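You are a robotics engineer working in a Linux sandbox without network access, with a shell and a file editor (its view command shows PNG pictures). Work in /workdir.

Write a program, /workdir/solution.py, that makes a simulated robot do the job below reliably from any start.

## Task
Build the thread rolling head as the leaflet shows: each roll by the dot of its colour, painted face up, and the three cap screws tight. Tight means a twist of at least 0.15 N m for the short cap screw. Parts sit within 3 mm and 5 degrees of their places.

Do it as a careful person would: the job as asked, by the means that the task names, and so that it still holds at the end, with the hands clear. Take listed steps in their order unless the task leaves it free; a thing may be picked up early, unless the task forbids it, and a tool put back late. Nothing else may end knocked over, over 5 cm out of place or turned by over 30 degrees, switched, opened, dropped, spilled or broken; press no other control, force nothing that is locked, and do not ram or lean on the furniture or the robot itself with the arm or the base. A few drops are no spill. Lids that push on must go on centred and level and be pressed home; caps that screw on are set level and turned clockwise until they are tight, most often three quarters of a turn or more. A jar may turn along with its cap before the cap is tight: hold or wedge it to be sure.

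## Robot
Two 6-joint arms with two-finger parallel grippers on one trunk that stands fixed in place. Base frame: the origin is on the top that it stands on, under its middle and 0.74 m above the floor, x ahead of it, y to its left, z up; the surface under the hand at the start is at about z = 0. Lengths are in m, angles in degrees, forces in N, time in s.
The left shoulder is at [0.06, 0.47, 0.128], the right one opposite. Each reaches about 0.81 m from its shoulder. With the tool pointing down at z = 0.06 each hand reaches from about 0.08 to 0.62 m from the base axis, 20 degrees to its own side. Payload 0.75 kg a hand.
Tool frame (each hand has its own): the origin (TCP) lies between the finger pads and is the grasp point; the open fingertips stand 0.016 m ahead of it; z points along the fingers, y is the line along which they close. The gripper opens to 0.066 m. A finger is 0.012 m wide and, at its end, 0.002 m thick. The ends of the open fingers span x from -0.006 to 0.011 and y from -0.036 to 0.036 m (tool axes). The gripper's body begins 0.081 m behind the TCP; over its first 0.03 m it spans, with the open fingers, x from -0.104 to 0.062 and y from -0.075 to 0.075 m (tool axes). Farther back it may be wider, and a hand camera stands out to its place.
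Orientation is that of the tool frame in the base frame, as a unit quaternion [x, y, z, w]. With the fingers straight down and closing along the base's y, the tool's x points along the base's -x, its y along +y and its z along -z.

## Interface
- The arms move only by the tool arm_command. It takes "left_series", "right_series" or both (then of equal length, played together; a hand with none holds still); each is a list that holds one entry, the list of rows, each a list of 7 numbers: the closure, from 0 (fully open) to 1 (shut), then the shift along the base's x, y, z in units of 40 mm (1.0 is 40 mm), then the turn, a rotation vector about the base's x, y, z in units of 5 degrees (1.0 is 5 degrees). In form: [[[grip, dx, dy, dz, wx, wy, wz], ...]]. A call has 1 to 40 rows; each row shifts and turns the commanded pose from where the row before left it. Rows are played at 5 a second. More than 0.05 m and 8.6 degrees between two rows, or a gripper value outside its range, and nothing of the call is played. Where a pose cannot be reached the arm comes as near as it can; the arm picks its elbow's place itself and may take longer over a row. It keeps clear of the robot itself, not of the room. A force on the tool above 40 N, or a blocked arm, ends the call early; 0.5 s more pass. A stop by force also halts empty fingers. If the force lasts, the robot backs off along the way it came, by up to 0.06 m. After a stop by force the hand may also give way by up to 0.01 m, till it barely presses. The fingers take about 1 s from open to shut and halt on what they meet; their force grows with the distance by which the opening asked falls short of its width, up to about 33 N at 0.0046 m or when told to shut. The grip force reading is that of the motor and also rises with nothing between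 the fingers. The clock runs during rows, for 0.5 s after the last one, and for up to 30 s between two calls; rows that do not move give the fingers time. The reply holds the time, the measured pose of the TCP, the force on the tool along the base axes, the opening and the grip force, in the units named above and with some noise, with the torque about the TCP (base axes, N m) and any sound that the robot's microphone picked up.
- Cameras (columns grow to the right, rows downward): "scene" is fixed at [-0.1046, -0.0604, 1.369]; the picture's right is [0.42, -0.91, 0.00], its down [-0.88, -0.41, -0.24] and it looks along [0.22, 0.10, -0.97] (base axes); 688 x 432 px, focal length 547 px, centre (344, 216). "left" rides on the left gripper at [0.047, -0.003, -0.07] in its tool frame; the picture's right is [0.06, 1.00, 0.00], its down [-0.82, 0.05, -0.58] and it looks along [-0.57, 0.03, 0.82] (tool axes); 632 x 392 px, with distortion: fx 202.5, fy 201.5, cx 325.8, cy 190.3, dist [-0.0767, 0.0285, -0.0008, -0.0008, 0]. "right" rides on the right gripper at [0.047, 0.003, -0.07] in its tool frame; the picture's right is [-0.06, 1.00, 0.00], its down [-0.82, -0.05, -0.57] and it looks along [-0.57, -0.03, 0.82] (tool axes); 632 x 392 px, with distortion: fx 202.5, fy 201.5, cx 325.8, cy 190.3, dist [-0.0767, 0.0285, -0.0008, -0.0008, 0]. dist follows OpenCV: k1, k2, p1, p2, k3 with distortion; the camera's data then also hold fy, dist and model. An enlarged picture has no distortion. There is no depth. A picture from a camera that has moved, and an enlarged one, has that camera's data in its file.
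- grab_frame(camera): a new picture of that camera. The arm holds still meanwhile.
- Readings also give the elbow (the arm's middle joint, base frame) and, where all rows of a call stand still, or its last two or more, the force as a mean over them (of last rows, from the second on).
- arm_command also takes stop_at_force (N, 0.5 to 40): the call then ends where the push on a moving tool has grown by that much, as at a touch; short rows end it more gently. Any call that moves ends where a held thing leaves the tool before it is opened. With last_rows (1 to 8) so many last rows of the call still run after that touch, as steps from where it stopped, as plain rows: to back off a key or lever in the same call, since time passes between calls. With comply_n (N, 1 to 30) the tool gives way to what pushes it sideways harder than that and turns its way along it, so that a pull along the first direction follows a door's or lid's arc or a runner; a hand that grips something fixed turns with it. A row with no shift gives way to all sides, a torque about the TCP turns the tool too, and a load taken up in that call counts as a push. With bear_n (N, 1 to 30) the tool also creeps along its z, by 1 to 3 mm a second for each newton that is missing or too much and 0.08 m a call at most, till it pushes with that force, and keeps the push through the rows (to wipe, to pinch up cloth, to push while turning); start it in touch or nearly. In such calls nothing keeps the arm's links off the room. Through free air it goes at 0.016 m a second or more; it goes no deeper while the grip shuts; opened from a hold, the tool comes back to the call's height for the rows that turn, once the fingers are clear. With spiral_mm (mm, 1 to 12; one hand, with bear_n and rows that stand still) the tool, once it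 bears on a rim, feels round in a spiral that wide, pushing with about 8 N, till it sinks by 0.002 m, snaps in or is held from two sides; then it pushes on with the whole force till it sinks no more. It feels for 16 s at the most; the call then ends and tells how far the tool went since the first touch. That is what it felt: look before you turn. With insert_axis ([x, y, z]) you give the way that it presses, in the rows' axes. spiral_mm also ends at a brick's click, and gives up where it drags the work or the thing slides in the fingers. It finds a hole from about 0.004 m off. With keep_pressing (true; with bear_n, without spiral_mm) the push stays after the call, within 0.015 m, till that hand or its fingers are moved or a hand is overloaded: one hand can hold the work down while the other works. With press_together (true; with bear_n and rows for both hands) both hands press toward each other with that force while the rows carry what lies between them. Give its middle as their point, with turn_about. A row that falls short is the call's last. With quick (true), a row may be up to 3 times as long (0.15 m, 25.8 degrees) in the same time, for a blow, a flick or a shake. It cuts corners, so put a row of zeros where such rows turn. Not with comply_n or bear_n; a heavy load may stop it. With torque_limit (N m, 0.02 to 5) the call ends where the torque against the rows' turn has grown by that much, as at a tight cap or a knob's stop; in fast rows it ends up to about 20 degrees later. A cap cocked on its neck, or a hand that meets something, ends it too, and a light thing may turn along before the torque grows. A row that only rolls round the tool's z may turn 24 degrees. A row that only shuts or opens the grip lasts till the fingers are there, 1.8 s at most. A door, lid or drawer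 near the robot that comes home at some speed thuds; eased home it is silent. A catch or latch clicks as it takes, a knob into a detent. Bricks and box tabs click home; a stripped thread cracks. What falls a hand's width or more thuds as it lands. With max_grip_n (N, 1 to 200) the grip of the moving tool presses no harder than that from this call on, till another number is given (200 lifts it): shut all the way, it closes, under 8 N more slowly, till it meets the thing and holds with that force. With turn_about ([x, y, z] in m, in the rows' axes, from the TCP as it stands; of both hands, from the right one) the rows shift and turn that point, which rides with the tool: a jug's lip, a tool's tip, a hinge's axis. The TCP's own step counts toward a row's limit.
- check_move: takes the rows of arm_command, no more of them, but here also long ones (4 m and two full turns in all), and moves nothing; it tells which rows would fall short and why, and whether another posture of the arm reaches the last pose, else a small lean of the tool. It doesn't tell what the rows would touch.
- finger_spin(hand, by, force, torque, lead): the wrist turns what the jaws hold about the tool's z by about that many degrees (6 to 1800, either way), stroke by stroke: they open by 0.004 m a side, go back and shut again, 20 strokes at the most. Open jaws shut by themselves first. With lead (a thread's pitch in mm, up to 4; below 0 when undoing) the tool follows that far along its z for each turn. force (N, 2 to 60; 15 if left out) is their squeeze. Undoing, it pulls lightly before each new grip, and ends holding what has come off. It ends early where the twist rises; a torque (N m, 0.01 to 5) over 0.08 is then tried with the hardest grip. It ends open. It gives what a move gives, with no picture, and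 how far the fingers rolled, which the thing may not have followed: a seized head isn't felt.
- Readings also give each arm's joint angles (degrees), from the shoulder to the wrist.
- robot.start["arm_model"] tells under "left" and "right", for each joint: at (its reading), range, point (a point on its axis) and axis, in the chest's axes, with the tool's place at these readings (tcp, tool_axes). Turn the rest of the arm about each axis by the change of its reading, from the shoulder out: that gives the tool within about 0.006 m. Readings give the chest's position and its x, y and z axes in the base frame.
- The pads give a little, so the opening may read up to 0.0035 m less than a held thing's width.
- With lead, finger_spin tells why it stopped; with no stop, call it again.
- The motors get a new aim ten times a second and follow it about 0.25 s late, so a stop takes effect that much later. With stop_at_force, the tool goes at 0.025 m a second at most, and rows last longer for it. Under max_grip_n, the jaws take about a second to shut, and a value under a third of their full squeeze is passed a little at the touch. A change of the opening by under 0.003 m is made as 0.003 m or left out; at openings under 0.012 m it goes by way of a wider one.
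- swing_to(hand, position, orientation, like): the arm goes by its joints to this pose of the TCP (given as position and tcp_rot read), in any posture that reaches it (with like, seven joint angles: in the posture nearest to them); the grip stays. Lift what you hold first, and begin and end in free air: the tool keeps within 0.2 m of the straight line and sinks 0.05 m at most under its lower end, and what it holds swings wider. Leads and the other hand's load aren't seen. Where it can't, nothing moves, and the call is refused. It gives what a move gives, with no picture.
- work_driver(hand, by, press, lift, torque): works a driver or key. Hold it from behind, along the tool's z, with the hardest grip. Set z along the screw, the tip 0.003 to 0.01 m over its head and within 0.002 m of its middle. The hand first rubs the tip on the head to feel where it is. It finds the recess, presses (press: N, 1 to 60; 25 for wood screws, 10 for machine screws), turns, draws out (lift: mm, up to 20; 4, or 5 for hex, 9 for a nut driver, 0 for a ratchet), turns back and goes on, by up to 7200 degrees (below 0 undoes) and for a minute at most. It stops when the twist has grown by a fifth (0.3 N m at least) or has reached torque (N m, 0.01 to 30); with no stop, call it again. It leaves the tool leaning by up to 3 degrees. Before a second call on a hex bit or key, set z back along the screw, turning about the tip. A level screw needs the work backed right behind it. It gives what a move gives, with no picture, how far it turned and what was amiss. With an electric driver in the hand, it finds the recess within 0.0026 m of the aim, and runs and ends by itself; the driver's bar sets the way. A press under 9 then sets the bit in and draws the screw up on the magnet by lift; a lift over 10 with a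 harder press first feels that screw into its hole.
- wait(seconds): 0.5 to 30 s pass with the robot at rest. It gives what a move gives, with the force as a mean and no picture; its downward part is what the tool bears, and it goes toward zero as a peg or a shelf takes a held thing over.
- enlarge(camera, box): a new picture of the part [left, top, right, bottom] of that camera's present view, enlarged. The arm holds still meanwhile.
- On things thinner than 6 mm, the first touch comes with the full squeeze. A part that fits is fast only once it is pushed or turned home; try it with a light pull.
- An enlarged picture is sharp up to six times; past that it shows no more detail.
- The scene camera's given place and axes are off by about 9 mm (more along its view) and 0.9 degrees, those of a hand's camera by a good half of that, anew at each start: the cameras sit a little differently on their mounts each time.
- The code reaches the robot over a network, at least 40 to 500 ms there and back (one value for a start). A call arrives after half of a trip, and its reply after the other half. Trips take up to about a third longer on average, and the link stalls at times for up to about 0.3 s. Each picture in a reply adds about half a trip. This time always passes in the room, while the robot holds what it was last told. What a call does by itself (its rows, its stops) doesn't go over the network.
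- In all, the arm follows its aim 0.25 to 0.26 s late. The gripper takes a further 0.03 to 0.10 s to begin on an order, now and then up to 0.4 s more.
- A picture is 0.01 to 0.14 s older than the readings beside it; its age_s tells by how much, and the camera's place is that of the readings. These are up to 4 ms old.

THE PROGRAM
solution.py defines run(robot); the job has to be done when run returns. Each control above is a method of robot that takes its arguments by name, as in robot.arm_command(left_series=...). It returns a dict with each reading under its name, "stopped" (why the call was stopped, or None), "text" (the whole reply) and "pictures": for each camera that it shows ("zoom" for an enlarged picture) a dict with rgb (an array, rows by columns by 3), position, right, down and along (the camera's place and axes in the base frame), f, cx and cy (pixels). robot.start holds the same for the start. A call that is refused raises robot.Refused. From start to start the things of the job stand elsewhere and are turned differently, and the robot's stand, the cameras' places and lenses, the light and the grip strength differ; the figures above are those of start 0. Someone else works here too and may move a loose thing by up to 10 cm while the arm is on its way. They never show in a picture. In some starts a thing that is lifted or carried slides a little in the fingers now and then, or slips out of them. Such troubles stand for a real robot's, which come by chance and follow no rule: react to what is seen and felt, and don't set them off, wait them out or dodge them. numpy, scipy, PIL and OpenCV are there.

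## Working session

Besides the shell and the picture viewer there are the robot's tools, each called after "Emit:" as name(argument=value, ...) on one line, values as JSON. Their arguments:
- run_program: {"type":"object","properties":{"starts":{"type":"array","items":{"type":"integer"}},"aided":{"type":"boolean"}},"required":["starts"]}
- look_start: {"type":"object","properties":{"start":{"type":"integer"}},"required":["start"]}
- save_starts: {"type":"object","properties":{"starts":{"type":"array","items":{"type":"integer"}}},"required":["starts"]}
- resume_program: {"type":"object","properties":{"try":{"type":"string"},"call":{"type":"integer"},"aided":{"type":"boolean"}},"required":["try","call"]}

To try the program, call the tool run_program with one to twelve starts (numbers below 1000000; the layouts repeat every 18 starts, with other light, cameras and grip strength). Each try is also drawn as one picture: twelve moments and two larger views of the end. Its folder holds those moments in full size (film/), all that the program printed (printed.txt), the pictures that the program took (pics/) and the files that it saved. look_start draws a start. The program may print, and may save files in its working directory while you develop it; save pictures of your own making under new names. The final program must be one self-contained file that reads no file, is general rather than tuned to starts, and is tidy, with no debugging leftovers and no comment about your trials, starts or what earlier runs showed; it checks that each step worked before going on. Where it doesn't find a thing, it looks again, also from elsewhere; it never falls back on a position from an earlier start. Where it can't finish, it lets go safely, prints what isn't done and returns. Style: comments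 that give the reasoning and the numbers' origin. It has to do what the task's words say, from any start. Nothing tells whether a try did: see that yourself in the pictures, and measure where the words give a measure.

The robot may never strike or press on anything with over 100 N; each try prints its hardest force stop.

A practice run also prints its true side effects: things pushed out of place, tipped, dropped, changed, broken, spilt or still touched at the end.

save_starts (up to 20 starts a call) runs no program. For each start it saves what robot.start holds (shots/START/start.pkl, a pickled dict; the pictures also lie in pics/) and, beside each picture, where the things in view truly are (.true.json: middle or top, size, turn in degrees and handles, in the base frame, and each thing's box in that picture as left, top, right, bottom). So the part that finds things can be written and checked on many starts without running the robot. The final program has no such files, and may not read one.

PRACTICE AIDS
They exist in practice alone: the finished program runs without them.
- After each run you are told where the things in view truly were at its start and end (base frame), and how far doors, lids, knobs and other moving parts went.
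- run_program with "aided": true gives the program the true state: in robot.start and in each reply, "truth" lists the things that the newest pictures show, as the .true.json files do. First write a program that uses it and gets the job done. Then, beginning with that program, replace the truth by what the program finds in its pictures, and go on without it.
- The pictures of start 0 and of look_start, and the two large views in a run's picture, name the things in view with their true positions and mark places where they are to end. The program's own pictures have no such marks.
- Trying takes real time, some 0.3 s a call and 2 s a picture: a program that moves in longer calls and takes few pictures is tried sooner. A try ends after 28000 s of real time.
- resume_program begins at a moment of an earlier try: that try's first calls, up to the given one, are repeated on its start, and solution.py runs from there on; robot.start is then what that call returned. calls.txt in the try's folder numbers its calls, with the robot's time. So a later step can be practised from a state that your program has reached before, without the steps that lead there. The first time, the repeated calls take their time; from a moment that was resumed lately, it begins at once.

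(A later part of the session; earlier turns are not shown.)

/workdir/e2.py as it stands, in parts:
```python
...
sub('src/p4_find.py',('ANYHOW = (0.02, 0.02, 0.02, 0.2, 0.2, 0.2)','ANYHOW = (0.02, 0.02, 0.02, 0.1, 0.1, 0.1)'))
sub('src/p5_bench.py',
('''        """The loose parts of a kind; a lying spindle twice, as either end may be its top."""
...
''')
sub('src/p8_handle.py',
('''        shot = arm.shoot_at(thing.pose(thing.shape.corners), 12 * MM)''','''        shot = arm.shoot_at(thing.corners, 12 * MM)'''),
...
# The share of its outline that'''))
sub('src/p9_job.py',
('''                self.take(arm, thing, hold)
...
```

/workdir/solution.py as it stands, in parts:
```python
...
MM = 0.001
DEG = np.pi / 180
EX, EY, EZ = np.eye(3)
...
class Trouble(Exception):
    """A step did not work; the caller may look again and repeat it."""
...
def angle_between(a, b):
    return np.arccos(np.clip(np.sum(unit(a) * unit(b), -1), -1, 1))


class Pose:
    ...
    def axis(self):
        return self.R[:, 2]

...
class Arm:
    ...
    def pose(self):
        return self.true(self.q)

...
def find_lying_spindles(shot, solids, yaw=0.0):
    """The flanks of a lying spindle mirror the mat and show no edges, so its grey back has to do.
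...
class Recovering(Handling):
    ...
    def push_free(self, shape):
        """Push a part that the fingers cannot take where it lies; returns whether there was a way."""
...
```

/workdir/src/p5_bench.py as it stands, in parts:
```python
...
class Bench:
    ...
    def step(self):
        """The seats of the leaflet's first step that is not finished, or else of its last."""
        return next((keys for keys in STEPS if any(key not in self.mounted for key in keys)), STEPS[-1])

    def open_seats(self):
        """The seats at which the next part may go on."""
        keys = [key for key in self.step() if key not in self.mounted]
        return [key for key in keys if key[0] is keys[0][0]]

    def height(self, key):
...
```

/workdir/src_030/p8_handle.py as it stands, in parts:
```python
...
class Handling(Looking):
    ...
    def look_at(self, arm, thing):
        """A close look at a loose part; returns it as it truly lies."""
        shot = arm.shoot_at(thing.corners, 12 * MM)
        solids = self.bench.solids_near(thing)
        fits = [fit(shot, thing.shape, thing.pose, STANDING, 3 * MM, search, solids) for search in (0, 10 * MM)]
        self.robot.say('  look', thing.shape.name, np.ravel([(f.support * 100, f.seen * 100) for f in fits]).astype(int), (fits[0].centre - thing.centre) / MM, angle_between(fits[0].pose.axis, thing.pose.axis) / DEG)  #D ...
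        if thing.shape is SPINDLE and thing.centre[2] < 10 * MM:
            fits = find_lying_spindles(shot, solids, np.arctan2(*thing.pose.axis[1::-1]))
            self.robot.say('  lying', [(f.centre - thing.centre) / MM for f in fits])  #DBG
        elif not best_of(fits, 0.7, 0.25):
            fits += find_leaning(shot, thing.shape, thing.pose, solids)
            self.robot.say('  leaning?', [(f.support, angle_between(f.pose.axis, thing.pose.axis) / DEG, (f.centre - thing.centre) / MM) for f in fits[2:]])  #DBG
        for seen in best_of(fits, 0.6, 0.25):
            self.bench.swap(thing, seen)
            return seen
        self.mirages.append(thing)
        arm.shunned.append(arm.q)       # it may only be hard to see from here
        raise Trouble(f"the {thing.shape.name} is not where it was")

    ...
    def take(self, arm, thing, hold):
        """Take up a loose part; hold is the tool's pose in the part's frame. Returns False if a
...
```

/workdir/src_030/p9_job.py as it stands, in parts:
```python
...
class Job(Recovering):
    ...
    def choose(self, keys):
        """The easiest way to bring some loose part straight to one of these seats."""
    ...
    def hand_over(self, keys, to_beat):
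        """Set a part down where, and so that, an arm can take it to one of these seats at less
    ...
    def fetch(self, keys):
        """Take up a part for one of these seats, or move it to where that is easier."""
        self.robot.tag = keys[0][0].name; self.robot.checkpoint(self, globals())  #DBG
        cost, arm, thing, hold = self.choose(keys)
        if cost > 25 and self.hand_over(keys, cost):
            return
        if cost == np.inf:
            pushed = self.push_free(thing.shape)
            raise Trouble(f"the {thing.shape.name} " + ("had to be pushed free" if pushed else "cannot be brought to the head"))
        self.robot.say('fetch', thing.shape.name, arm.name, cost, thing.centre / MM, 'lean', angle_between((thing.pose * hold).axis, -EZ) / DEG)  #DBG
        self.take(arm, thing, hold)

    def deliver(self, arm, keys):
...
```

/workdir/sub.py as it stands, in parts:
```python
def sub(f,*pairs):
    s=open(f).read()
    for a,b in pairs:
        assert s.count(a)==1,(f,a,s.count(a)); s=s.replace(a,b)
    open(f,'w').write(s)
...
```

```bash
cd /workdir; cat src/p4*.py; cat src/p3*.py
```

```text
# ---------------------------------------------------------------- finding things in a picture
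# Colour patches propose places; a thing counts as found where its outline then fits the edges.

ON_BENCH = (0.02, 0.02, 1.0 * MM, 0.15 * DEG, 0.15 * DEG, 0.3)      # how a resting thing may stray
AT_LEVEL = (0.02, 0.02, 0.15 * MM, 0.1 * DEG, 0.1 * DEG, 0.3)       # one too small to tell its distance
ON_LEDGE = (0.02, 0.02, 0.5 * MM, 2 * DEG, 2 * DEG, 0.3)            # it may dip into a hole there
LEANING = (5 * MM, 5 * MM, 0.5 * MM, 5 * DEG, 5 * DEG, 0.3)
AGAIN = (1 * MM, 1 * MM, 1 * MM, 2 * DEG, 2 * DEG, 2 * DEG)             # from one picture to the next
ANYHOW = (0.02, 0.02, 0.02, 0.1, 0.1, 0.1)


def best_of(things, least_support, least_seen=0.3):
    """The best supported of some fits as a list of one, or an empty list."""
    things = [t for t in things if t.support >= least_support and t.seen >= least_seen]
    return sorted(things, key=lambda t: t.support * t.seen**0.3)[-1:]


def refit(shot, shape, pose, sigma, reach, solids=()):
    """A coarse fit and a fine one after it."""
    coarse = fit(shot, shape, pose, sigma, reach, solids=solids)
    if sigma is not ANYHOW:         # the second fit must not stray from the level any farther
        coarse.pose.p[2] = pose.p[2]
    return fit(shot, shape, coarse.pose, sigma, 1.5 * MM, solids=solids) if coarse.support > 0.12 else coarse


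def find_body(shot, shape, rolls):
    """The body by any two of its coloured marks: the dots, and the rolls that it carries."""
    marks = [[(np.r_[dot, BODY_TOP] * MM, 45, 200)] for dot in DOTS]
    for i in rolls:
        marks[i].append((np.r_[SEATS[i], BODY_TOP + RING_HEIGHT + ROLL_HEIGHT] * MM, 300, 750))
    seen = [[(mark, blob.centre) for mark, least, most in own for blob in shot.blobs(shot.mask(paint), mark[2], least, most)]
            for paint, own in zip(PAINTS, marks)]
    found = []
    for first, second in itertools.combinations(seen, 2):
        for (mark_a, a), (mark_b, b) in itertools.product(first, second):
            model, apart = (mark_b - mark_a)[:2], (b - a)[:2]
            size = length(model) / length(apart)
            if abs(size - 1) > 0.17:
                continue
            R = about(EZ, np.arctan2(*apart[::-1]) - np.arctan2(*model[::-1]))
            middle = (a + b) / 2
            if not shot.arm.calibrated:             # the marks' spacing tells the distance better
                middle = shot.camera.p + (middle - shot.camera.p) * size
            pose = Pose(middle - R @ (mark_a + mark_b) / 2, R)
            found.append(refit(shot, shape, pose, ON_BENCH if shot.arm.calibrated else ANYHOW, 5 * MM))
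    return best_of(found, 0.55)


def find_annuli(shot, shape, paint, area):
    """Rings and upright rolls, by their coloured faces of that area (mm^2)."""
    found = []
    for blob in shot.blobs(shot.mask(paint), shape.height, 0.5 * area, 1.9 * area):
        thing = refit(shot, shape, resting(shape, blob.centre), ON_BENCH, 4 * MM)
        face = thing.pose(rim(shape.width * 0.37, shape.height))
        if shot.share(paint, face) > 0.7:
            found += best_of([thing], 0.52, 0.5)
    return found


def find_plate(shot):
    """The plate by its black boss amid pale metal; its turn is found by trying."""
    found = []
    for blob in shot.blobs(shot.mask("black"), 17 * MM, 300, 2200):
        if shot.share("pale", blob.centre * (1, 1, 0) + rim(31 * MM, PLATE_TOP * MM, count=24)) >= 0.35:
            found += [refit(shot, PLATE, resting(PLATE, blob.centre, yaw * DEG), ON_BENCH, 6 * MM) for yaw in range(0, 120, 15)]
    return best_of(found, 0.55, 0.45)


def find_tilted_plate(shot):
    """The plate where it has dropped onto or against something. Its boss gives a line of sight,
    along which every height, tilt and turn is tried; it is big enough to show them all."""
    tilt, way, spin = (x.ravel() for x in np.meshgrid(np.arange(0, 80, 15) * DEG, SPINS, np.arange(0, 120, 10) * DEG))
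    R = (turn(heading(way) * tilt[:, None]) @ about(EZ, spin))[(tilt > 0) | (way == 0)]
    edges = PLATE.top[::2]
    points, outward = (v @ np.swapaxes(R, 1, 2) for v in (edges[:, 0] - PLATE.grip, edges[:, 2]))
    found = []
    for blob in shot.blobs(shot.mask("black"), 50 * MM, 250, 2200):
        trials = []
        for boss in (shot.on_level(shot.project(blob.centre), z * MM) for z in range(20, 111, 10)):
            possible = (points[..., 2].min(1) + boss[2] > -5 * MM) & (R[..., 2] @ unit(shot.camera.p - boss) > 0.5)
            if possible.any():
                places, beyond = (shot.project(boss + points[possible] + far * outward[possible]) for far in (0, MM))
                scores = votes(shot, places, unit(beyond - places), edges[:, 3], 3 * MM * shot.scale(boss))
                trials += [(scores[k], boss, R[possible][k]) for k in np.argsort(-scores)[:2]]
        for _, boss, turned in sorted(trials, key=lambda trial: -trial[0])[:5]:
            rough = fit(shot, PLATE, Pose(boss - turned @ PLATE.grip, turned), ANYHOW, 7 * MM)
            found.append(refit(shot, PLATE, rough.pose, ANYHOW, 4 * MM))
    return best_of(found, 0.6, 0.45)


def find_lying_screws(shot):
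    found = []
    for blob in shot.blobs(shot.mask("black"), 5 * MM, 130, 600):
        if 20 * MM < blob.length < 48 * MM and shot.share("mat", blob.centre + rim(21 * MM, 0, count=24)) > 0.5:
            found += best_of([refit(shot, SCREW, resting(SCREW, blob.centre, blob.yaw + back, SCREW_TILT), AT_LEVEL, 3 * MM)
                              for back in (0, np.pi)], 0.55, 0.7)
    return found


def find_blocks(shot):
    """Both blocks, by their pale tops. The spindle block must show both its ends; the screw block
    one end, and the key's yellow handle over the other."""
    found = []
    # Strips narrower than a spindle are dropped, or they would join a block to what is behind it.
    size = int(12 * MM * shot.f / shot.camera.p[2]) | 1
    pale = cv2.morphologyEx(shot.mask("pale").astype(np.uint8), cv2.MORPH_OPEN, np.ones((size, size)))
    for blob in shot.blobs(pale, BLOCK_TOP * MM, 2000, 14000):
        if not (blob.length > 0.08 and 0.025 < blob.width < 0.075):
            continue
        fits = []
        for shape, yaw, side in itertools.product((SPINDLE_BLOCK, SCREW_BLOCK), blob.yaw + np.array([0, np.pi]), (0, 12 * MM)):
            along = heading(yaw)
            end = np.percentile((blob.points - blob.centre) @ along, 0.5) + side    # the patch may take in a side
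            thing = refit(shot, shape, resting(shape, blob.centre + (end + shape.half) * along, yaw), ON_BENCH, 8 * MM)
            ends = [np.sum(way * thing.proof[:, 0] > shape.half - 0.1 * MM) >= 5 for way in (-1, 1)]
            handle = thing.pose(KEY + np.outer(np.linspace(-0.025, 0.025, 9), EY))
            if ends[0] and (ends[1] if shape is SPINDLE_BLOCK else shot.share("yellow", handle) > 0.5):
                fits.append(thing)
        found += best_of(fits, 0.6, 0.7)
    return found


def find_standing(shot, holder):
    """The spindles or screws that stand in a block's holes."""
    fits = [fit(shot, holder.shape.holds, holder.pose * hole, (1 * MM, 1 * MM) + AT_LEVEL[2:], 2.5 * MM, solids=holder.solids)
            for hole in holder.shape.holes]
    return [thing for thing in fits if thing.support > 0.55 and len(thing.proof) >= 22]


def find_leaning(shot, shape, pose, solids):
    """A part that leans by up to 30 degrees from a pose, in a hole or on something low: it is
    tipped over the rim of its foot."""
    starts = [pose * Pose(R=turn(tilt * DEG * way)) for tilt in (9, 17, 25) for way in heading(SPINS[::2])]
    starts = [start.shifted((pose(shape.corners)[:, 2].min() - start(shape.corners)[:, 2].min()) * EZ) for start in starts]
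    return best_of([refit(shot, shape, start, LEANING, 4 * MM, solids) for start in starts], 0.66, 0.25)


def strange_patches(shot, shape, solids):
    """Patches on the mat, of about a part's size, that the known solids do not account for."""
    size = int(3 * MM * shot.f / shot.camera.p[2]) | 1      # drops slivers beside those solids
    mask = cv2.morphologyEx(shot.mask("not mat", solids).astype(np.uint8), cv2.MORPH_OPEN, np.ones((size, size)))
    area = shape.width * shape.height / MM**2
    blobs = shot.blobs(mask, min(shape.width, shape.height) / 2, 0.15 * area, 9 * area)
    return [blob for blob in blobs if 0 < blob.centre[0] < 0.65 and abs(blob.centre[1]) < 0.58]


def find_lying_spindles(shot, solids, yaw=0.0):
    """The flanks of a lying spindle mirror the mat and show no edges, so its grey back has to do.
    Its ends are alike; the one nearer to yaw is taken for its top."""
    found = []
    for blob in strange_patches(shot, SPINDLE, solids):
        if 50 * MM < blob.length < 72 * MM and blob.width < 16 * MM and shot.share("grey", blob.points) > 0.4:
            pose = resting(SPINDLE, blob.centre, yaw + wrap(2 * (blob.yaw - yaw)) / 2, np.pi / 2)
            seen = shot.sees(pose(SPINDLE.corners), solids).mean()
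            found.append(Thing(SPINDLE, pose, 1.0, seen, shot.scale(blob.centre)))
    return found


def find_resting(shot, shape, places, sigma, solids):
    """A dropped part on one of many places of a level face: each way of resting is tried at each."""
    middle, fits = places.mean(0), []
    for pose in upright_at(shape, (0, 0)) + overturned_at(shape, (0, 0)) + lying_at(shape, (0, 0), 10 * DEG):
        telling = SPINDLE_GLINT if shape is SPINDLE and lying(pose) else shape
        outline = telling.outline(pose.shifted(middle).inverse()(shot.camera.p))
        _, normals = trace(shot, pose.shifted(middle), outline)
        pixels = shot.project(pose(outline[:, 0]) + places[:, None])
        scores = votes(shot, pixels, normals, outline[:, 3], max(1.5, 1.5 * MM * shot.scale(middle)))
        for k in np.argsort(-scores)[:3]:
            if min(solid.gap(pose(shape.skin) + places[k]).min() for solid in solids) > -2.5 * MM:
                fits.append((scores[k], pose.shifted(places[k])))
                break
    fits = [refit(shot, shape, pose, sigma, 3 * MM, solids) for _, pose in sorted(fits, key=lambda fit: -fit[0])[:12]]
    if fits: f = max(fits, key=lambda f: f.support * (f.seen > .5)); f.support > .45 and shot.arm.robot.say('  resting?', shape.name, f.support, f.seen, f.centre / MM, f.pose.axis)  #DBG
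    return best_of(fits, 0.62, 0.5)


def find_fallen(shot, shape, solids):
    """A dropped part on the bench, however it has come to rest; solids are those of the known things."""
    found = find_lying_spindles(shot, solids) if shape is SPINDLE else find_tilted_plate(shot) if shape is PLATE else []
    around = np.mgrid[-18:19:3, -18:19:3, :1].reshape(3, -1).T * MM
    for blob in strange_patches(shot, shape, solids):
        near = [solid for solid in solids if solid.gap(blob.centre[None])[0] < 0.12] or solids
        found += find_resting(shot, shape, blob.centre * (1, 1, 0) + around, AT_LEVEL, near)
    return found


def find_leaflet(shots):
    """The leaflet by its front edge: the longest straight line, about across the bench, at which
    the mat turns to paper. It stands behind the parts, more than 0.42 m out."""
    x, y = np.meshgrid(np.arange(0.42, 0.68, 2 * MM), np.arange(-0.4, 0.6, 5 * MM), indexing="ij")
    grid, edge = np.dstack([x, y, 0 * x]), np.zeros(x.shape, bool)
    for shot in shots:
        colours = shot.sample(shot.project(grid))
        seen = shot.sees(grid.reshape(-1, 3)).reshape(x.shape)
        mat, paper = (is_paint(paint, colours) & seen for paint in ("mat", "pale"))
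        edge[4:-4] |= mat[:-8] & paper[5:-3] & ~paper[4:-4] & ~mat[8:]
    points, lines = grid[edge], []
    for yaw in np.arange(-20, 20) * DEG:
        for distance in np.arange(0.40, 0.70, 2 * MM):
            lines.append((np.abs(points @ heading(yaw) - distance) < 4 * MM, yaw, distance))
    on, yaw, distance = max(lines, key=lambda line: line[0].sum())
    if on.sum() < 30:
        return []
    across = np.percentile(points[on] @ heading(yaw + np.pi / 2), (1, 99))
    # Where less than its width was seen, it may stand either way from that.
    return [Thing(LEAFLET, flat(0, 0, 0, yaw) * flat(distance, middle), 1, 1, 1)
            for middle in (across[0] + 0.21, across[1] - 0.21)]


def find_loose(shot):
    """The parts on the bench that a picture shows, but for those that stand in a block."""
    found = find_annuli(shot, RING, "yellow", 290) + find_plate(shot) + find_lying_screws(shot)
    for shape in ROLLS:
        found += find_annuli(shot, shape, shape.paint, 520)
    return found


# ---------------------------------------------------------------- shapes
# Sizes are in mm, measured on close pictures. Each part's frame has its origin in the middle of
# its underside and z up, as the part sits in the finished head.

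def taper(*sections):
    """A solid through rectangles, each given as z, (x from, to), (y from, to), in mm."""
    return Solid(np.array([(x, y, z) for z, xs, ys in sections for x in xs for y in ys]) * MM)


# The hand in the tool frame. The fingers close in toward their tips, so that is where they pinch.
FINGER = taper((16, (-2, 9), (0, 2.5)), (-35, (-24, 24), (4, 24)), (-52, (-30, 28), (6, 28)),
               (-81, (-22, 22), (8, 28)))
PINCH = np.array([3.0, 0, 13]) * MM
HAND = [brick((-24, 24), (-75, 75), (-111, -79)),           # the rail
        brick((20, 64), (-12, 12), (-90, -64)),             # the camera
        brick((-110, -20), (-26, 26), (-140, -88)),         # the housing opposite it
        drum(38, -240, -110, count=8)]                      # the wrist


def fingers(opening):
    return [FINGER.at(Pose(side * opening / 2 * EY, np.diag([1, side, 1]))) for side in (1, -1)]


class Shape:
    """What a kind of thing looks like and what room it takes.

    top and under are the edges on its upper and lower faces, profile is that of a turned part
    (contour: how its colour differs from the mat's), and hiding are solids that may hide its own
    edges. A part to be handled has the width that the fingers grip, at the height grip. paint is
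    the colour of a roll's top.
    """

    def __init__(self, name, solids, top=(), under=(), profile=None, contour=ANY, hiding=(), width=0, grip=0,
                 paint=None):
        self.name, self.solids, self.hiding = name, list(solids), list(hiding)
        self.top, self.under = (np.vstack([np.zeros((0, 4, 3)), *edges]) for edges in (top, under))
        self.profile, self.contour, self.paint = profile, contour, paint
        self.width, self.grip = width * MM, grip * MM * EZ
        self.corners = np.vstack([s.corners for s in self.solids])
        self.height = self.corners[:, 2].max()
        self.middle = self.height / 2 * EZ

    def outline(self, eye):
        edges = [self.top[self.top[:, 0, 2] < eye[2]], self.under[self.under[:, 0, 2] > eye[2]]]
        return np.vstack(edges + ([silhouette(self.profile, eye, self.contour)] if self.profile else []))

    @cached_property
    def skin(self):
        return np.vstack([s.skin(5 * MM) for s in self.solids])


class Thing:
    """A shape at a pose. If it comes from a picture, proof are the points of its outline that lie
    on real edges, support is their share of the visible ones, seen the share that is visible,
    scale the pixels per metre, and sure tells whether its ends cannot have been mixed up."""

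    def __init__(self, shape, pose, support=0.0, seen=0.0, scale=0.0, proof=np.zeros((0, 3)), sure=True):
        self.shape, self.pose, self.support, self.seen, self.proof = shape, pose, support, seen, proof
        self.quality, self.sure = support**2 * seen * scale, sure
        self.centre = pose(shape.middle)

    def is_like(self, other):
        """Whether two sightings show the same, be it end for end."""
        return (self.shape is other.shape and length(self.centre - other.centre) < 6 * MM
                and abs(self.pose.axis @ other.pose.axis) > np.cos(20 * DEG))

    def flipped(self):
        """The same part, taken end for end."""
        return Thing(self.shape, self.pose * Pose(2 * self.shape.middle, about(EY, np.pi)))

    @cached_property
    def corners(self):
        return self.pose(self.shape.corners)

    @cached_property
    def solids(self):
        return [s.at(self.pose) for s in self.shape.solids]

    @cached_property
    def obstacles(self):
        """Its solids down to the bench: what is clear of these can go straight up."""
        return [s.with_shadow() for s in self.solids]


BODY_TOP, POST_TOP = 34.0, 69.2
JOURNAL, SPINDLE_LENGTH, RING_HEIGHT, ROLL_HEIGHT, PLATE_TOP, SHANK = 13.0, 61.0, 8.5, 26.0, 8.0, 20.0
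BLOCK_TOP, BLOCK_FLOOR = 22.0, 5.0
THIRDS = np.arange(3) * 2 * np.pi / 3
PAINTS = ("red", "blue", "yellow")      # the dots, counter-clockwise from the body's x
DOTS, SEATS, POSTS = (r * heading(THIRDS)[:, :2] for r in (49, 28, -45))
# The way from grey or green toward each colour: brightness, red less green, blue less green.
TOWARD = {"red": unit([0, 1, 0.1]), "blue": unit([0, -0.3, 1]), "yellow": unit([0.3, 0.4, -0.9]),
          "grey": unit([0, 0.9, 0.4])}

BODY = Shape("body", [drum(57, 0, BODY_TOP)] + [drum(7.7, BODY_TOP, POST_TOP, c) for c in POSTS],
             top=[circle(55.85, BODY_TOP, count=72), circle(12.8, BODY_TOP, change=BRIGHTER)]
             + [circle(6.0, BODY_TOP, c, -TOWARD[paint]) for c, paint in zip(DOTS, PAINTS)]
             + [circle(6.05, BODY_TOP, c, BRIGHTER) for c in SEATS]
             + [circle(r, POST_TOP, c, change) for c in POSTS for r, change in ((7.5, DARKER), (4.85, BRIGHTER))],
             hiding=[drum(8, BODY_TOP, POST_TOP - 1, c) for c in POSTS])

SPINDLE = Shape("spindle", [drum(7, JOURNAL, 48), drum(5, 0, SPINDLE_LENGTH)],
                top=[circle(3.8, SPINDLE_LENGTH)], under=[circle(3.8, 0)],
                profile=[(0, 0), (3.8, 0), (4.9, 1.1), (4.9, 13), (6.2, 13), (6.9, 13.7), (6.9, 47.3), (6.2, 48),
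                         (4.9, 48), (4.9, 59.9), (3.8, 61), (0, 61)],
                hiding=[drum(6.7, 14, 47), drum(4.7, 1.5, 59.5)], width=13.8, grip=35)
# The flanks of a lying spindle mirror its ground; what stands out is the light along its back.
SPINDLE_GLINT = Shape("spindle", SPINDLE.solids, contour=DARKER,
                      profile=[(0, 0), (2.8, 0), (2.8, 13), (4, 13), (4, 48), (2.8, 48), (2.8, 61), (0, 61)])

RING = Shape("ring", [drum(13, 0, RING_HEIGHT)],
             top=[circle(12.5, RING_HEIGHT, change=-TOWARD["yellow"], count=40),
                  circle(8.0, RING_HEIGHT, change=TOWARD["yellow"], count=40)],
             width=25.8, grip=5.5)
# In the fingers its face may mirror the dark hand; then its contour and its bore show it better.
RING_CONTOUR = Shape("ring", RING.solids, contour=-TOWARD["yellow"],
                     profile=[(7.3, 7.8), (7.3, 0.9), (8, 0.2), (12.2, 0.2), (12.75, 0.7), (12.75, 8), (12.2, 8.5),
                              (8, 8.5), (7.3, 7.8), (7.3, 0.9)])

ROLLS = [Shape(paint + " roll", [drum(18, 0, ROLL_HEIGHT)],
               top=[circle(15.45, ROLL_HEIGHT, change=-TOWARD[paint], count=48),
                    circle(8.5, ROLL_HEIGHT, change=TOWARD[paint], count=40)],
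               under=[circle(7.2, 0, change=BRIGHTER, count=40)],
               profile=[(0, 0), (15.6, 0), (17.9, 2.5), (17.9, 23.5), (15.6, 26), (0, 26)],
               contour=-TOWARD["grey"], width=35.8, grip=17, paint=paint) for paint in PAINTS]

# A flat corner beside each spindle's hole, a blunt one round each screw's.
PLATE_CORNERS = np.array([(about(EZ, a + b) @ (x, y, 0))[:2] for a in THIRDS for b, x, y in
                          ((0, 40.1, 0), (np.pi / 3, 53.9, -6), (np.pi / 3, 55.55, 0), (np.pi / 3, 53.9, 6))])
PLATE = Shape("plate", [Solid(np.array([(*c, z) for c in PLATE_CORNERS for z in (0, PLATE_TOP)]) * MM),
                        drum(18.2, PLATE_TOP, 22)],
              top=[polygon(PLATE_CORNERS, PLATE_TOP, DARKER)] + [circle(4.75, PLATE_TOP, c, BRIGHTER) for c in POSTS]
              + [circle(5.45, PLATE_TOP, c, BRIGHTER) for c in SEATS],
              profile=[(0, PLATE_TOP), (18.1, PLATE_TOP), (18.1, 22), (0, 22)], contour=BRIGHTER,
              hiding=[drum(17.6, PLATE_TOP + 0.5, 21.5)], width=36.2, grip=15.5)

SCREW = Shape("screw", [drum(6.6, SHANK, 28), drum(4, 0, SHANK)],
              profile=[(0, 0), (2.4, 0), (3.75, 1.5), (3.75, 20), (6.1, 20), (6.45, 20.3), (6.45, 27.6), (6.05, 28),
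                       (0, 28)],
              contour=BRIGHTER, hiding=[drum(6.2, 20.4, 27.5), drum(3.5, 1.5, 20)], width=12.9, grip=24)


def block(holds, half, holes, more=()):
    """A block with clipped corners, 44 mm wide; holes are its places for the parts it holds, along its x."""
    corners = [(half, -19), (half, 19), (half - 3, 22), (3 - half, 22),
               (-half, 19), (-half, -19), (3 - half, -22), (half - 3, -22)]
    shape = Shape(holds.name + " block", [brick((-half, half), (-22, 22), (0, BLOCK_TOP)), *more],
                  [polygon(corners, BLOCK_TOP, DARKER)])
    shape.half, shape.holds, shape.holes = half * MM, holds, [Pose(np.array([x, 0, BLOCK_FLOOR]) * MM) for x in holes]
    return shape


SPINDLE_BLOCK = block(SPINDLE, 65.8, (-44, 0, 44))
# The hex key stands in a tube at the +x end, its handle across the block; it may lean a little.
KEY = np.array([66, 0, 116]) * MM
SCREW_BLOCK = block(SCREW, 87.8, (-66, -22, 22),
                    [drum(8, BLOCK_TOP, 105, (66, 0)), brick((54, 78), (-39, 39), (104, 126))])
# The leaflet leans back from its front edge (along y) on a stand.
LEAFLET = Shape("leaflet", [taper((0, (-3, 200), (-225, 225)), (3, (-3, 200), (-225, 225)), (260, (170, 200), (-225, 225)))])
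# Until the bench has been seen, anything up to the key's height may stand anywhere on it, and the
# leaflet right behind that.
UNSEEN = Shape("unseen", [brick((-200, 900), (-900, 900), (0, 130)),
                          taper((0, (430, 900), (-900, 900)), (400, (690, 900), (-900, 900)))])
# The robot's own trunk, and the stand of either arm.
TRUNK = Shape("trunk", [drum(62, 0, 600, count=8)])
STAND = Shape("arm's stand", [drum(112, 0, 15, count=12), drum(75, 0, 130, count=8)])


def resting(shape, place, yaw=0.0, tilt=0.0):
    """The pose of a shape that rests on the bench with its middle over place, its top tilted
    toward yaw."""
    R = about(EZ, yaw) @ about(EY, tilt)
    middle = R @ shape.middle
    return Pose((place[0] - middle[0], place[1] - middle[1], -(shape.corners @ R[2]).min()), R)


SCREW_TILT = 81 * DEG       # a lying screw rests on the rim of its head and on its tip


def lying(pose):
    return abs(pose.axis[2]) < 0.5


def upright_at(shape, place):
    """The poses in which a part can stand at a place."""
    return [resting(shape, place, yaw) for yaw in np.arange(4 if shape is PLATE else 1) * 30 * DEG]


def lying_at(shape, place, step=45 * DEG):
    """The poses in which a part can lie on its side at a place."""
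    yaws = [] if shape in (RING, PLATE) else np.arange(0, 359 * DEG, step)
    return [resting(shape, place, yaw, SCREW_TILT if shape is SCREW else np.pi / 2) for yaw in yaws]


def overturned_at(shape, place):
    """The poses in which a part can stand on its head at a place, if that makes a difference."""
    return [] if shape in (RING, SPINDLE) else [resting(shape, place, pose.yaw, np.pi) for pose in upright_at(shape, place)]
```

```bash
cd /workdir; cat src/p2*.py
```

```text
# ---------------------------------------------------------------- pictures

# Colours are handled as logarithms: brightness, red over green and blue over green. Exposure and
# colour cast then only add constants, which the green mat of the bench gives away.
MAT = np.array([0.0, -0.42, -0.20])         # the mat's own colour in neutral light
ANY, BRIGHTER, DARKER = np.zeros(3), np.array([1.0, 0, 0]), np.array([-1.0, 0, 0])


def opposed(v):
    """Red, green and blue as their mean, red less green and blue less green."""
    return np.dstack([v.mean(2), v[..., 0] - v[..., 1], v[..., 2] - v[..., 1]])


class View:
    """What a hand's camera would see with the tool at some pose."""

    def __init__(self, arm, tool):
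        self.arm, self.opening, self.held = arm, arm.opening, arm.held
        self.f, self.size = arm.lens["f"], np.array(VIEW)
        self.centre = self.size / 2
        self.locate(tool)

    def locate(self, tool):
        self.tool, self.camera = tool, tool * self.arm.mount
        self.fingers = [s.at(tool) for s in fingers(self.opening)]
        self.load = [s.at(tool) for s in self.held.solids] if self.held else []
        self.margin = (1.2 if self.arm.calibrated else 9) * MM      # round the fingers

    def project(self, points):
        v = (np.asarray(points) - self.camera.p) @ self.camera.R
        return v[..., :2] / np.maximum(v[..., 2:], 1e-3) * self.f + self.centre

    def rays(self, pixels):
        v = (np.asarray(pixels, float) - self.centre) / self.f
        return unit(np.concatenate([v, np.ones_like(v[..., :1])], -1) @ self.camera.R.T)

    def on_level(self, pixels, z):
        """Where the pixels' lines of sight meet the level z."""
        rays = self.rays(pixels)
        return self.camera.p + rays * (z - self.camera.p[2]) / np.minimum(rays[..., 2:], -0.05)

    def scale(self, point):
        """Pixels per metre at a point."""
        return self.f / max((point - self.camera.p) @ self.camera.axis, 0.02)

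    def sees(self, points, solids=(), past_load=False):
        """Which points are in the picture and not hidden by the hand, its load or the solids."""
        pixels = self.project(points)
        seen = np.all((pixels > 3) & (pixels < self.size - 4), -1)
        for solid in self.fingers + ([] if past_load else self.load):
            seen &= ~solid.hides(self.camera.p, points, self.margin)
        for solid in solids:
            seen &= ~solid.hides(self.camera.p, points)
        return seen

    def visible(self, shape, pose, solids=(), past_load=False):
        """The visible edge points of a shape, and their share of its outline."""
        outline = shape.outline(pose.inverse()(self.camera.p))
        seen = self.sees(pose(outline[:, 0]), list(solids) + [s.at(pose) for s in shape.hiding], past_load)
        return outline[seen], seen.mean()


class Shot(View):
    """An enlarged picture of a hand's camera."""

    def __init__(self, picture, arm):
        self.q = arm.angles_of(picture)
        super().__init__(arm, arm.true(self.q))
        self.f, self.centre = picture["f"], np.array([picture["cx"], picture["cy"]]) - 0.5
        smooth = cv2.GaussianBlur(np.asarray(picture["rgb"], np.float32), (0, 0), 0.9) + 8
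        self.size = np.array(smooth.shape[1::-1])
        self.colours = opposed(np.log(smooth))
        _, red, blue = self.balance()
        # Edges are located on plain values: in logarithms they would shift toward the dark side.
        self.plain = opposed(smooth / np.exp(np.float32([red, 0, blue])))
        self.rgb = picture["rgb"]; self.fits = []; arm.robot.shot(self)  #DBG

    def balance(self):
        """Shift the colours so that the mat gets its own; keep the last shift if little is seen."""
        sample = self.colours[::4, ::4].reshape(-1, 3)
        known = self.arm.cast
        c = sample - (0 if known is None else known)
        wide = 0.22 if known is None else 0.10
        mat = (np.abs(c[:, 1] - MAT[1]) < wide) & (np.abs(c[:, 2] - MAT[2]) < wide) & (sample[:, 0] > 3.9)
        if mat.mean() > 0.1:
            shift = np.median(sample[mat], 0) - MAT
            self.arm.cast = shift if known is None else np.r_[shift[0], 0.8 * known[1:] + 0.2 * shift[1:]]
        cast = np.float32([4.8, 0, 0] if self.arm.cast is None else self.arm.cast)
        self.colours -= cast
        return cast

    def sample(self, pixels, image=None):
        pixels = np.atleast_3d(np.float32(pixels))
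        return cv2.remap(self.colours if image is None else image, pixels[..., 0], pixels[..., 1],
                         cv2.INTER_LINEAR, borderMode=cv2.BORDER_REPLICATE)

    def share(self, paint, points):
        """The share of the points in view that have this colour; NaN if hardly any are in view."""
        seen = self.sees(points)
        if seen.mean() < 0.25:
            return np.nan
        return is_paint(paint, self.sample(self.project(points[seen])[None])[0]).mean()

    def mask(self, paint, solids=()):
        """The pixels of one colour, but for those on the hand, its load and the solids."""
        free = np.ones(self.size[::-1], np.uint8)
        for solid in self.fingers + self.load + list(solids):
            front = solid.corners[(solid.corners - self.camera.p) @ self.camera.axis > 0.015]
            if len(front):
                hull = cv2.convexHull(np.clip(self.project(front), -9000, 9000).astype(np.int32))
                cv2.fillConvexPoly(free, hull, 0)
        free = cv2.distanceTransform(free, cv2.DIST_L2, 3) > self.scale(self.tool.p) * self.margin
        return is_paint(paint, self.colours) & free

    def blobs(self, mask, z, least, most):
        """Connected patches of a mask, as they would lie on the level z, if their area (mm^2) fits."""
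        _, labels, stats, _ = cv2.connectedComponentsWithStats(mask.astype(np.uint8))
        found = []
        for i in np.flatnonzero(stats[1:, 4] >= 12) + 1:
            x, y, w, h, _ = stats[i]
            pixels = np.argwhere(labels[y:y + h, x:x + w] == i)[:, ::-1] + (x, y)
            points = self.on_level(pixels, z)
            depth = (points - self.camera.p) @ self.camera.axis
            areas = depth**3 / self.f**2 / max(self.camera.p[2] - z, 0.01) / MM**2
            if least <= areas.sum() <= most:
                found.append(Blob(points, areas, pixels))
        return found


class Blob:
    def __init__(self, points, areas, pixels):
        self.points, self.pixels, self.area = points, pixels, areas.sum()
        self.centre = areas @ points / self.area
        spread, axes = np.linalg.eigh(np.cov(points[:, :2].T, aweights=areas))
        self.width, self.length = np.sqrt(12 * np.maximum(spread, 0))   # of a rectangle that wide
        self.yaw = np.arctan2(axes[1, 1], axes[0, 1])


def is_paint(paint, colours):
    """The colour classes, with brightness counted from the mat's."""
    light, red, blue = np.moveaxis(colours, -1, 0)
    if paint == "red":
        return (red > 0.5) & (red - blue > 0.5) & (blue > -0.5) & (light > -0.9)
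    if paint == "yellow":
        return (blue < -0.5) & (red > -0.03) & (red < 0.55) & (light > -0.6)
    if paint == "blue":
        return (blue > 0.27) & (blue - red > 0.55) & (light > -0.8)
    if paint == "grey":
        return (np.abs(red) < 0.2) & (blue > -0.14) & (blue < 0.22) & (light > -0.6)
    if paint == "pale":
        return (np.abs(red) < 0.2) & (blue > -0.14) & (blue < 0.22) & (light > -0.1)
    if paint == "black":
        return light < -0.7
    mat = (np.abs(red - MAT[1]) < 0.17) & (np.abs(blue - MAT[2]) < 0.14) & (light > -0.7)
    return mat if paint == "mat" else ~mat


# ---------------------------------------------------------------- fitting shapes to edges
# An outline is an array of edge points, each of four rows: place, tangent, outward direction and
# the change of colour to expect on the way out (zero: any).

def circle(radius, z, centre=(0, 0), change=ANY, count=24):
    """A level circle, in mm."""
    a = (np.arange(count) + 0.5) * 2 * np.pi / count
    out = heading(a)
    return np.stack([(radius * out + (centre[0], centre[1], z)) * MM, heading(a + np.pi / 2), out,
                     np.broadcast_to(change, out.shape)], 1)


def stretch(a, b, out, change=ANY, count=8):
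    """A straight edge, in mm."""
    a, b = np.array(a, float), np.array(b, float)
    places = (a + ((np.arange(count) + 0.5) / count)[:, None] * (b - a)) * MM
    return np.stack(np.broadcast_arrays(places, unit(b - a), unit(out), change), 1)


def polygon(corners, z, change=ANY, spacing=4.0):
    """A level polygon with its corners counter-clockwise, in mm."""
    corners = np.c_[corners, np.full(len(corners), z)]
    return np.vstack([stretch(a, b, np.cross(b - a, EZ), change, int(length(b - a) / spacing) + 1)
                      for a, b in zip(corners, np.roll(corners, -1, 0))])


def silhouette(profile, eye, change=ANY):
    """The contour that a turned part shows to an eye (in m, in the part's frame). The profile
    lists radius and height (in mm), outward along its underside and inward along its top."""
    profile, eye, edges = np.array(profile, float), eye / MM, []
    steps = unit(np.diff(profile, axis=0))
    for (r, z), before, after in zip(profile[1:], steps, steps[1:]):
        if before[0] * after[1] <= before[1] * after[0]:
            continue                                    # a hollow corner shows no contour
        ring = circle(r, z, change=change, count=int(3 * r) + 12)
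        normals = [dz * ring[:, 2] - dr * EZ for dr, dz in (before, after)]
        faces = [np.sum(n * (eye - ring[:, 0] / MM), 1) > 0 for n in normals]
        ring[:, 2] = unit(normals[0] + normals[1])
        edges.append(ring[faces[0] != faces[1]])
    for (r, z0), (r1, z1) in zip(profile, profile[1:]):
        if r == r1 and z0 < z1 and r < length(eye[:2]):
            sides = heading(np.arctan2(eye[1], eye[0]) + np.array([1, -1]) * np.arccos(r / length(eye[:2])))
            count = int((z1 - z0) / 1.5 * length(unit(eye)[:2])) + 1
            edges += [stretch(r * s + z0 * EZ, r * s + z1 * EZ, s, change, count) for s in sides]
    return np.vstack(edges)


def trace(shot, pose, outline):
    """An outline's pixels and their outward normals."""
    points = pose(outline[:, 0])
    pixels = shot.project(points)
    along, out = (shot.project(points + 1e-4 * outline[:, k] @ pose.R.T) - pixels for k in (1, 2))
    normals = unit(along[:, ::-1] * (1, -1))
    return pixels, normals * np.where(np.sum(normals * out, 1) < 0, -1, 1)[:, None]


def steepness(shot, pixels, normals, changes, offsets):
    """How fast the colour changes as expected at offsets along the normals, per pixel and as a
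    share of the brightness there."""
    line = pixels[:, None] + offsets[:, None] * normals[:, None]
    ahead, behind = (shot.sample(line + side * normals[:, None], shot.plain) for side in (1, -1))
    change = (ahead - behind) / (ahead + behind)[..., :1].mean(1, keepdims=True)
    return np.where(changes.any(1)[:, None], np.einsum("ijk,ik->ij", change, changes), length(change))


EDGE = 0.022        # a change per pixel that stands well clear of the pictures' grain


def votes(shot, places, normals, changes, step):
    """How well the picture's edges, give or take step pixels, agree with each of many placings
    (n, m, 2) of an outline."""
    blurred = cv2.GaussianBlur(shot.colours, (0, 0), step / 2)
    change = shot.sample(places + normals * step, blurred) - shot.sample(places - normals * step, blurred)
    strength = np.where(changes.any(1), np.sum(change * changes, -1), length(change))
    return np.clip(strength, -0.1, 0.3).mean(1)


def best_shift(shot, pose, outline, reach):
    """The shift in the picture, by up to reach, at which most edges agree with an outline."""
    pixels, normals = trace(shot, pose, outline)
    scale = shot.scale(pose(outline[:, 0].mean(0)))
    step = max(1.5, reach * scale / 16)
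    grid = np.arange(-reach * scale, reach * scale + step / 2, step)
    shifts = np.stack(np.meshgrid(grid, grid), -1).reshape(-1, 2)
    nearness = 1 - 0.1 * length(shifts) / (reach * scale)
    return shifts[np.argmax(votes(shot, pixels + shifts[:, None], normals, outline[:, 3], step) * nearness)]


def right_way_round(shot, shape, pose, solids, in_hand=False):
    """Whether the end that a roll shows has its paint if it is the top, and none if it is not;
    None if the picture does not tell. The end may lie in deep shade, so only its hue counts:
    paint has 0.3 and more of its own, bare steel that mirrors the room or the mat about none."""
    if not shape.paint:
        return True
    eye = pose.inverse()(shot.camera.p) - shape.middle
    face = pose(rim(shape.width / 3, shape.height * (eye[2] > 0)))
    seen = shot.sees(face, solids, in_hand)
    if seen.mean() < 0.25 or abs(eye[2]) - shape.middle[2] < 0.2 * length(eye):
        return None
    hue = np.median(shot.sample(shot.project(face[seen])[None])[0, :, 1:] @ TOWARD[shape.paint][1:])
    shot.hue = hue  #DBG
    return None if 0.12 < hue < 0.25 else bool((hue > 0.2) == (eye[2] > 0))


def fit(shot, shape, start, sigma, reach=2 * MM, search=0.0, solids=(), in_hand=False):
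    """Move a shape from the pose start until its outline lies on the picture's edges.

    sigma says how far it may stray along and about the base's axes (in hand: the tool's). reach
    is how far off an edge may be at first, search how far to look for the shape as a whole before
    that. The solids may hide pieces of it.
    """
    sigma, pivot = np.asarray(sigma, float), start(shape.middle)
    axes = shot.tool.R if in_hand else np.eye(3)

    def placed(x):
        R = turn(axes @ x[3:])
        return Pose(pivot + axes @ x[:3] + R @ (start.p - pivot), R @ start.R)

    def misses(x):
        return np.sum((shot.project(placed(x)(outline[:, 0])) - targets) * normals, 1)

    def improved(x, weights, soft):
        """One Gauss-Newton step toward the targets; misses above soft (px) count for little."""
        base = misses(x)
        J = np.stack([(misses(x + 1e-5 * e) - base) / 1e-5 for e in np.eye(6)], 1)
        step = np.zeros(6)
        for k in range(4):
            w = weights / (1 + ((base + J @ step) / (soft * (2 if k == 0 else 1)))**2) / max(soft, 1)**2
            step = -np.linalg.solve(J.T @ (J * w[:, None]) + np.diag(sigma**-2), J.T @ (w * base) + x / sigma**2)
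        return x + step

    x, scale = np.zeros(6), shot.scale(pivot)
    for width in [0] * bool(search) + list(np.geomspace(max(reach * scale, 2.5), max(0.4 * MM * scale, 2.0), 4)):
        outline, seen = shot.visible(shape, placed(x), solids, in_hand)
        if len(outline) < 8:
            return Thing(shape, start, 0.0, seen)
        pixels, normals = trace(shot, placed(x), outline)
        if not width:
            targets = pixels + best_shift(shot, start, outline, search)
            x = improved(x, 1e3, 30)
            continue
        # Each edge point goes for the steepest change near it, located between the samples.
        offsets = np.arange(-width, width + 0.25, 0.5)
        steep = steepness(shot, pixels, normals, outline[:, 3], offsets)
        peak = (steep[:, 1:-1] >= steep[:, :-2]) & (steep[:, 1:-1] >= steep[:, 2:])
        liking = np.sqrt(np.maximum(steep[:, 1:-1], 0)) * peak * np.exp(-0.5 * (offsets[1:-1] / width)**2)
        k, i = np.argmax(liking, 1) + 1, np.arange(len(outline))
        a, b, c = steep[i, k - 1], steep[i, k], steep[i, k + 1]
        offset = offsets[k] + 0.5 * np.clip(0.5 * (a - c) / np.minimum(a - 2 * b + c, -1e-9), -1, 1)
        weights = np.clip(b / EDGE - 0.4, 0, 1) * peak[i, k - 1]
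        targets = pixels + offset[:, None] * normals
        x = improved(x, weights, width / 3)
    good = weights * (np.abs(misses(x)) < max(1.0, 0.3 * MM * scale))
    sure = right_way_round(shot, shape, placed(x), solids, in_hand)
    good *= sure is not False
    shot.fits.append((shot.project(placed(x)(outline[:, 0])), good))  #DBG
    return Thing(shape, placed(x), good.mean(), seen, scale, outline[good > 0.5, 0], sure)
```

```bash
cd /workdir; cat sub.py; cat > e4.py <<'EOF'
from sub import sub, cut
sub('src/p9_job.py',
('''        """Take up a part for one of these seats, or move it to where that is easier."""
        self.robot.tag = keys[0][0].name; self.robot.checkpoint(self, globals())  #DBG
        cost, arm, thing, hold = self.choose(keys)
        if cost > 25 and self.hand_over(keys, cost):
            return
        if cost == np.inf:
            pushed = self.push_free(thing.shape)
            raise Trouble(f"the {thing.shape.name} " + ("had to be pushed free" if pushed else "cannot be brought to the head"))
        self.robot.say('fetch', thing.shape.name, arm.name, cost, thing.centre / MM, 'lean', angle_between((thing.pose * hold).axis, -EZ) / DEG)  #DBG
        self.take(arm, thing, hold)
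''',
'''        """Take up a part for one of these seats, or move it to where that is easier. A roll that
        is hemmed in waits, as it may come free when the others are gone."""
        self.robot.tag = keys[0][0].name; self.robot.checkpoint(self, globals())  #DBG
        for shape in dict.fromkeys(shape for shape, _ in keys):
            seats = [key for key in keys if key[0] is shape]
            cost, arm, thing, hold = self.choose(seats)
            if cost > 25 and self.hand_over(seats, cost):
                return
            if cost < np.inf:
                self.robot.say('fetch', thing.shape.name, arm.name, cost, thing.centre / MM, 'lean', angle_between((thing.pose * hold).axis, -EZ) / DEG)  #DBG
                self.take(arm, thing, hold)
                return
            if self.push_free(shape):
                raise Trouble(f"the {shape.name} had to be pushed free")
        self.mirages.append(thing)      # the true part may lie elsewhere
        raise Trouble(f"the {shape.name} cannot be brought to the head")
'''))
sub('src/p5_bench.py',
('''        keys = [key for key in self.step() if key not in self.mounted]
        return [key for key in keys if key[0] is keys[0][0]]
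''','''        return [key for key in self.step() if key not in self.mounted]
'''))
sub('src/p8_handle.py',
('''fits = find_lying_spindles(shot, solids, np.arctan2(*thing.pose.axis[1::-1]))
''','''fits = find_lying_spindles(shot, solids, np.arctan2(*thing.pose.axis[1::-1])) or fits
'''))
EOF
python3 e4.py; grep -n "open_seats" src/*.py *.py | grep -v "^lib\|^solution\|^final" | head -20; ./final.sh; awk 'length>120{print FILENAME": "FNR": "length": "$0}' solution.py
```

```text
def sub(f,*pairs):
    s=open(f).read()
    for a,b in pairs:
        assert s.count(a)==1,(f,a,s.count(a)); s=s.replace(a,b)
    open(f,'w').write(s)
def cut(f,a,b,new):
    s=open(f).read(); i=s.index(a); j=s.index(b,i) if b else len(s); open(f,'w').write(s[:i]+new+s[j:])
src/p5_bench.py:102:    def open_seats(self):
src/p9_job.py:189:        keys, loaded = self.bench.open_seats(), [arm for arm in self.arms if arm.held]
m_drop.py:36:        self.todo = [k for k in self.todo if order.index(k) >= order.index(stage)] if self.bench.open_seats() else []
off2.py:10:        J=ck('runs/017_start6',n); keys=J.bench.open_seats(); t=time.time()
t1.py:8:J.handled={SPINDLE}; J.bench.note(last); J.take=lambda *a:print('take'); J.set_down=lambda *a:None; J.fetch(J.bench.open_seats())
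t11.py:14:        if t.shape is b.open_seats()[0][0]:
t12.py:6:    t=[t for t in b.things if t.shape is b.open_seats()[0][0]][0]
t13.py:5:    t=[t for t in b.things if t.shape is b.open_seats()[0][0]][0]; t0=time.time()
t3.py:2:J=ck('runs/023_start25',246); B=J.bench; print(B.head.pose.p/MM,B.head.pose.yaw/DEG,B.open_seats(),[(t.shape.name,(t.centre/MM).round().tolist()) for t in B.things if length(t.centre-(.34,.04,0))<.16])
t3.py:6:        G=grasps(B,arm,T); print(yaw,arm.name,sorted({(round(angle_between(h.axis,-EZ)/DEG),) for c,k,h in G}),[round(g[0],1) for g in G[:3]],transfer(B,arm,T,B.head.pose*seat(*B.open_seats()[0]),G)[0])
t3.py:10:    print(lean,[[round(placing(B,arm,SPINDLE,Pose(SPINDLE.grip-R@PINCH,R),B.head.pose*seat(*B.open_seats()[0]))[0],1) for R in (pointing(0,lean*DEG),pointing(0,-lean*DEG))] for arm in J.arms])
t4.py:3:    J=ck('runs/024_start'+run,n); b=J.bench; keys=b.open_seats(); t=time.time()
t7.py:17:        J=go(r,n,n+46); keys=J.bench.open_seats(); c,arm,thing,hold=J.choose(keys); print('  choose',c,arm.name,hold and (thing.pose*hold).axis)
2426 solution.py
solution.py: 981: 125: LEAFLET = Shape("leaflet", [taper((0, (-3, 200), (-225, 225)), (3, (-3, 200), (-225, 225)), (260, (170, 200), (-225, 225)))])
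solution.py: 1019: 124:     return [] if shape in (RING, SPINDLE) else [resting(shape, place, pose.yaw, np.pi) for pose in upright_at(shape, place)]
solution.py: 1052: 125:     seen = [[(mark, blob.centre) for mark, least, most in own for blob in shot.blobs(shot.mask(paint), mark[2], least, most)]
solution.py: 1086: 128:             found += [refit(shot, PLATE, resting(PLATE, blob.centre, yaw * DEG), ON_BENCH, 6 * MM) for yaw in range(0, 120, 15)]
solution.py: 1116: 124:             found += best_of([refit(shot, SCREW, resting(SCREW, blob.centre, blob.yaw + back, SCREW_TILT), AT_LEVEL, 3 * MM)
solution.py: 1132: 127:         for shape, yaw, side in itertools.product((SPINDLE_BLOCK, SCREW_BLOCK), blob.yaw + np.array([0, np.pi]), (0, 12 * MM)):
solution.py: 1146: 126:     fits = [fit(shot, holder.shape.holds, holder.pose * hole, (1 * MM, 1 * MM) + AT_LEVEL[2:], 2.5 * MM, solids=holder.solids)
solution.py: 1155: 123:     starts = [start.shifted((pose(shape.corners)[:, 2].min() - start(shape.corners)[:, 2].min()) * EZ) for start in starts]
solution.py: 1244: 127: STEPS = [[(shape, i) for i, shape in enumerate(shapes)] for shapes in ([SPINDLE] * 3, [RING] * 3, ROLLS, [PLATE], [SCREW] * 3)]
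solution.py: 1407: 121:     cost[fine] = ((lean[fine] / (25 * DEG))**2 + 4 * np.maximum(1 - room / (3.5 * MM), 0) + np.where(room < 0, np.inf, 0)
solution.py: 1462: 121:             best = min(best, (cost + placing(bench, arm, thing.shape, hold, target, thing)[0], hold), key=lambda b: b[0])
solution.py: 1490: 128:         cramped = max([0, 0.12 - length(end - bench.head.centre[:2])] + [0.2 - length(end - t.centre[:2]) for t in bench.fixed])
solution.py: 1534: 121:         np.arange(12) * 30 * DEG, np.arange(8) * 45 * DEG, np.multiply(tilts, DEG), np.multiply(asides, DEG), distances))
solution.py: 1538: 122:     fine = (np.abs(q[:, 3]) < 75 * DEG) & (q[:, 4] > 25 * DEG) & (np.abs(q[:, 5]) < 140 * DEG) & ((tilt > 0) | (way == 0))
solution.py: 1566: 121:     room = bench.room(np.array([x.p for x in poses]), np.array([x.R for x in poses]), hand_points(arm.opening, arm.held))
solution.py: 1731: 121:                     in_front = shot.sees(thing.centre[None], [solid for screen in screens for solid in screen.solids])[0]
solution.py: 1817: 123:                 or angle_between(found.axis, EZ) > (25 if loose else 5) * DEG or length(off[:2]) > (4 if loose else 3) * MM
solution.py: 1990: 121:             poses = [pose.shifted(up * EZ) for spot in spots for pose in upright_at(shape, spot) + lying_at(shape, spot)]
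solution.py: 2071: 127:                     found += [thing for block in bench.all_of(SPINDLE_BLOCK) * (shape is SPINDLE) for hole in block.shape.holes
solution.py: 2247: 126:             cost = min(transfer(bench, arm, Thing(shape, pose), bench.head.pose * unscrewed(keys[0]))[0] for arm in self.arms)
solution.py: 2259: 124:                         best = min(best, (cost + onward(thing, pose), arm, thing, hold, pose), key=lambda option: option[0])
solution.py: 2351: 127:         goals = [origin + far * heading(way) for far in np.array([15, 25, 35, 40]) * MM for way in np.arange(-5, 6) * 15 * DEG]
solution.py: 2385: 130:         return ([f"{shape.name} {i + 1} is not on" for keys in STEPS for shape, i in keys if (shape, i) not in self.bench.mounted]
solution.py: 2422: 122:         print("Not done: " + "; ".join(self.undone()) if self.undone() else "The head is built and its screws are tight.")
```

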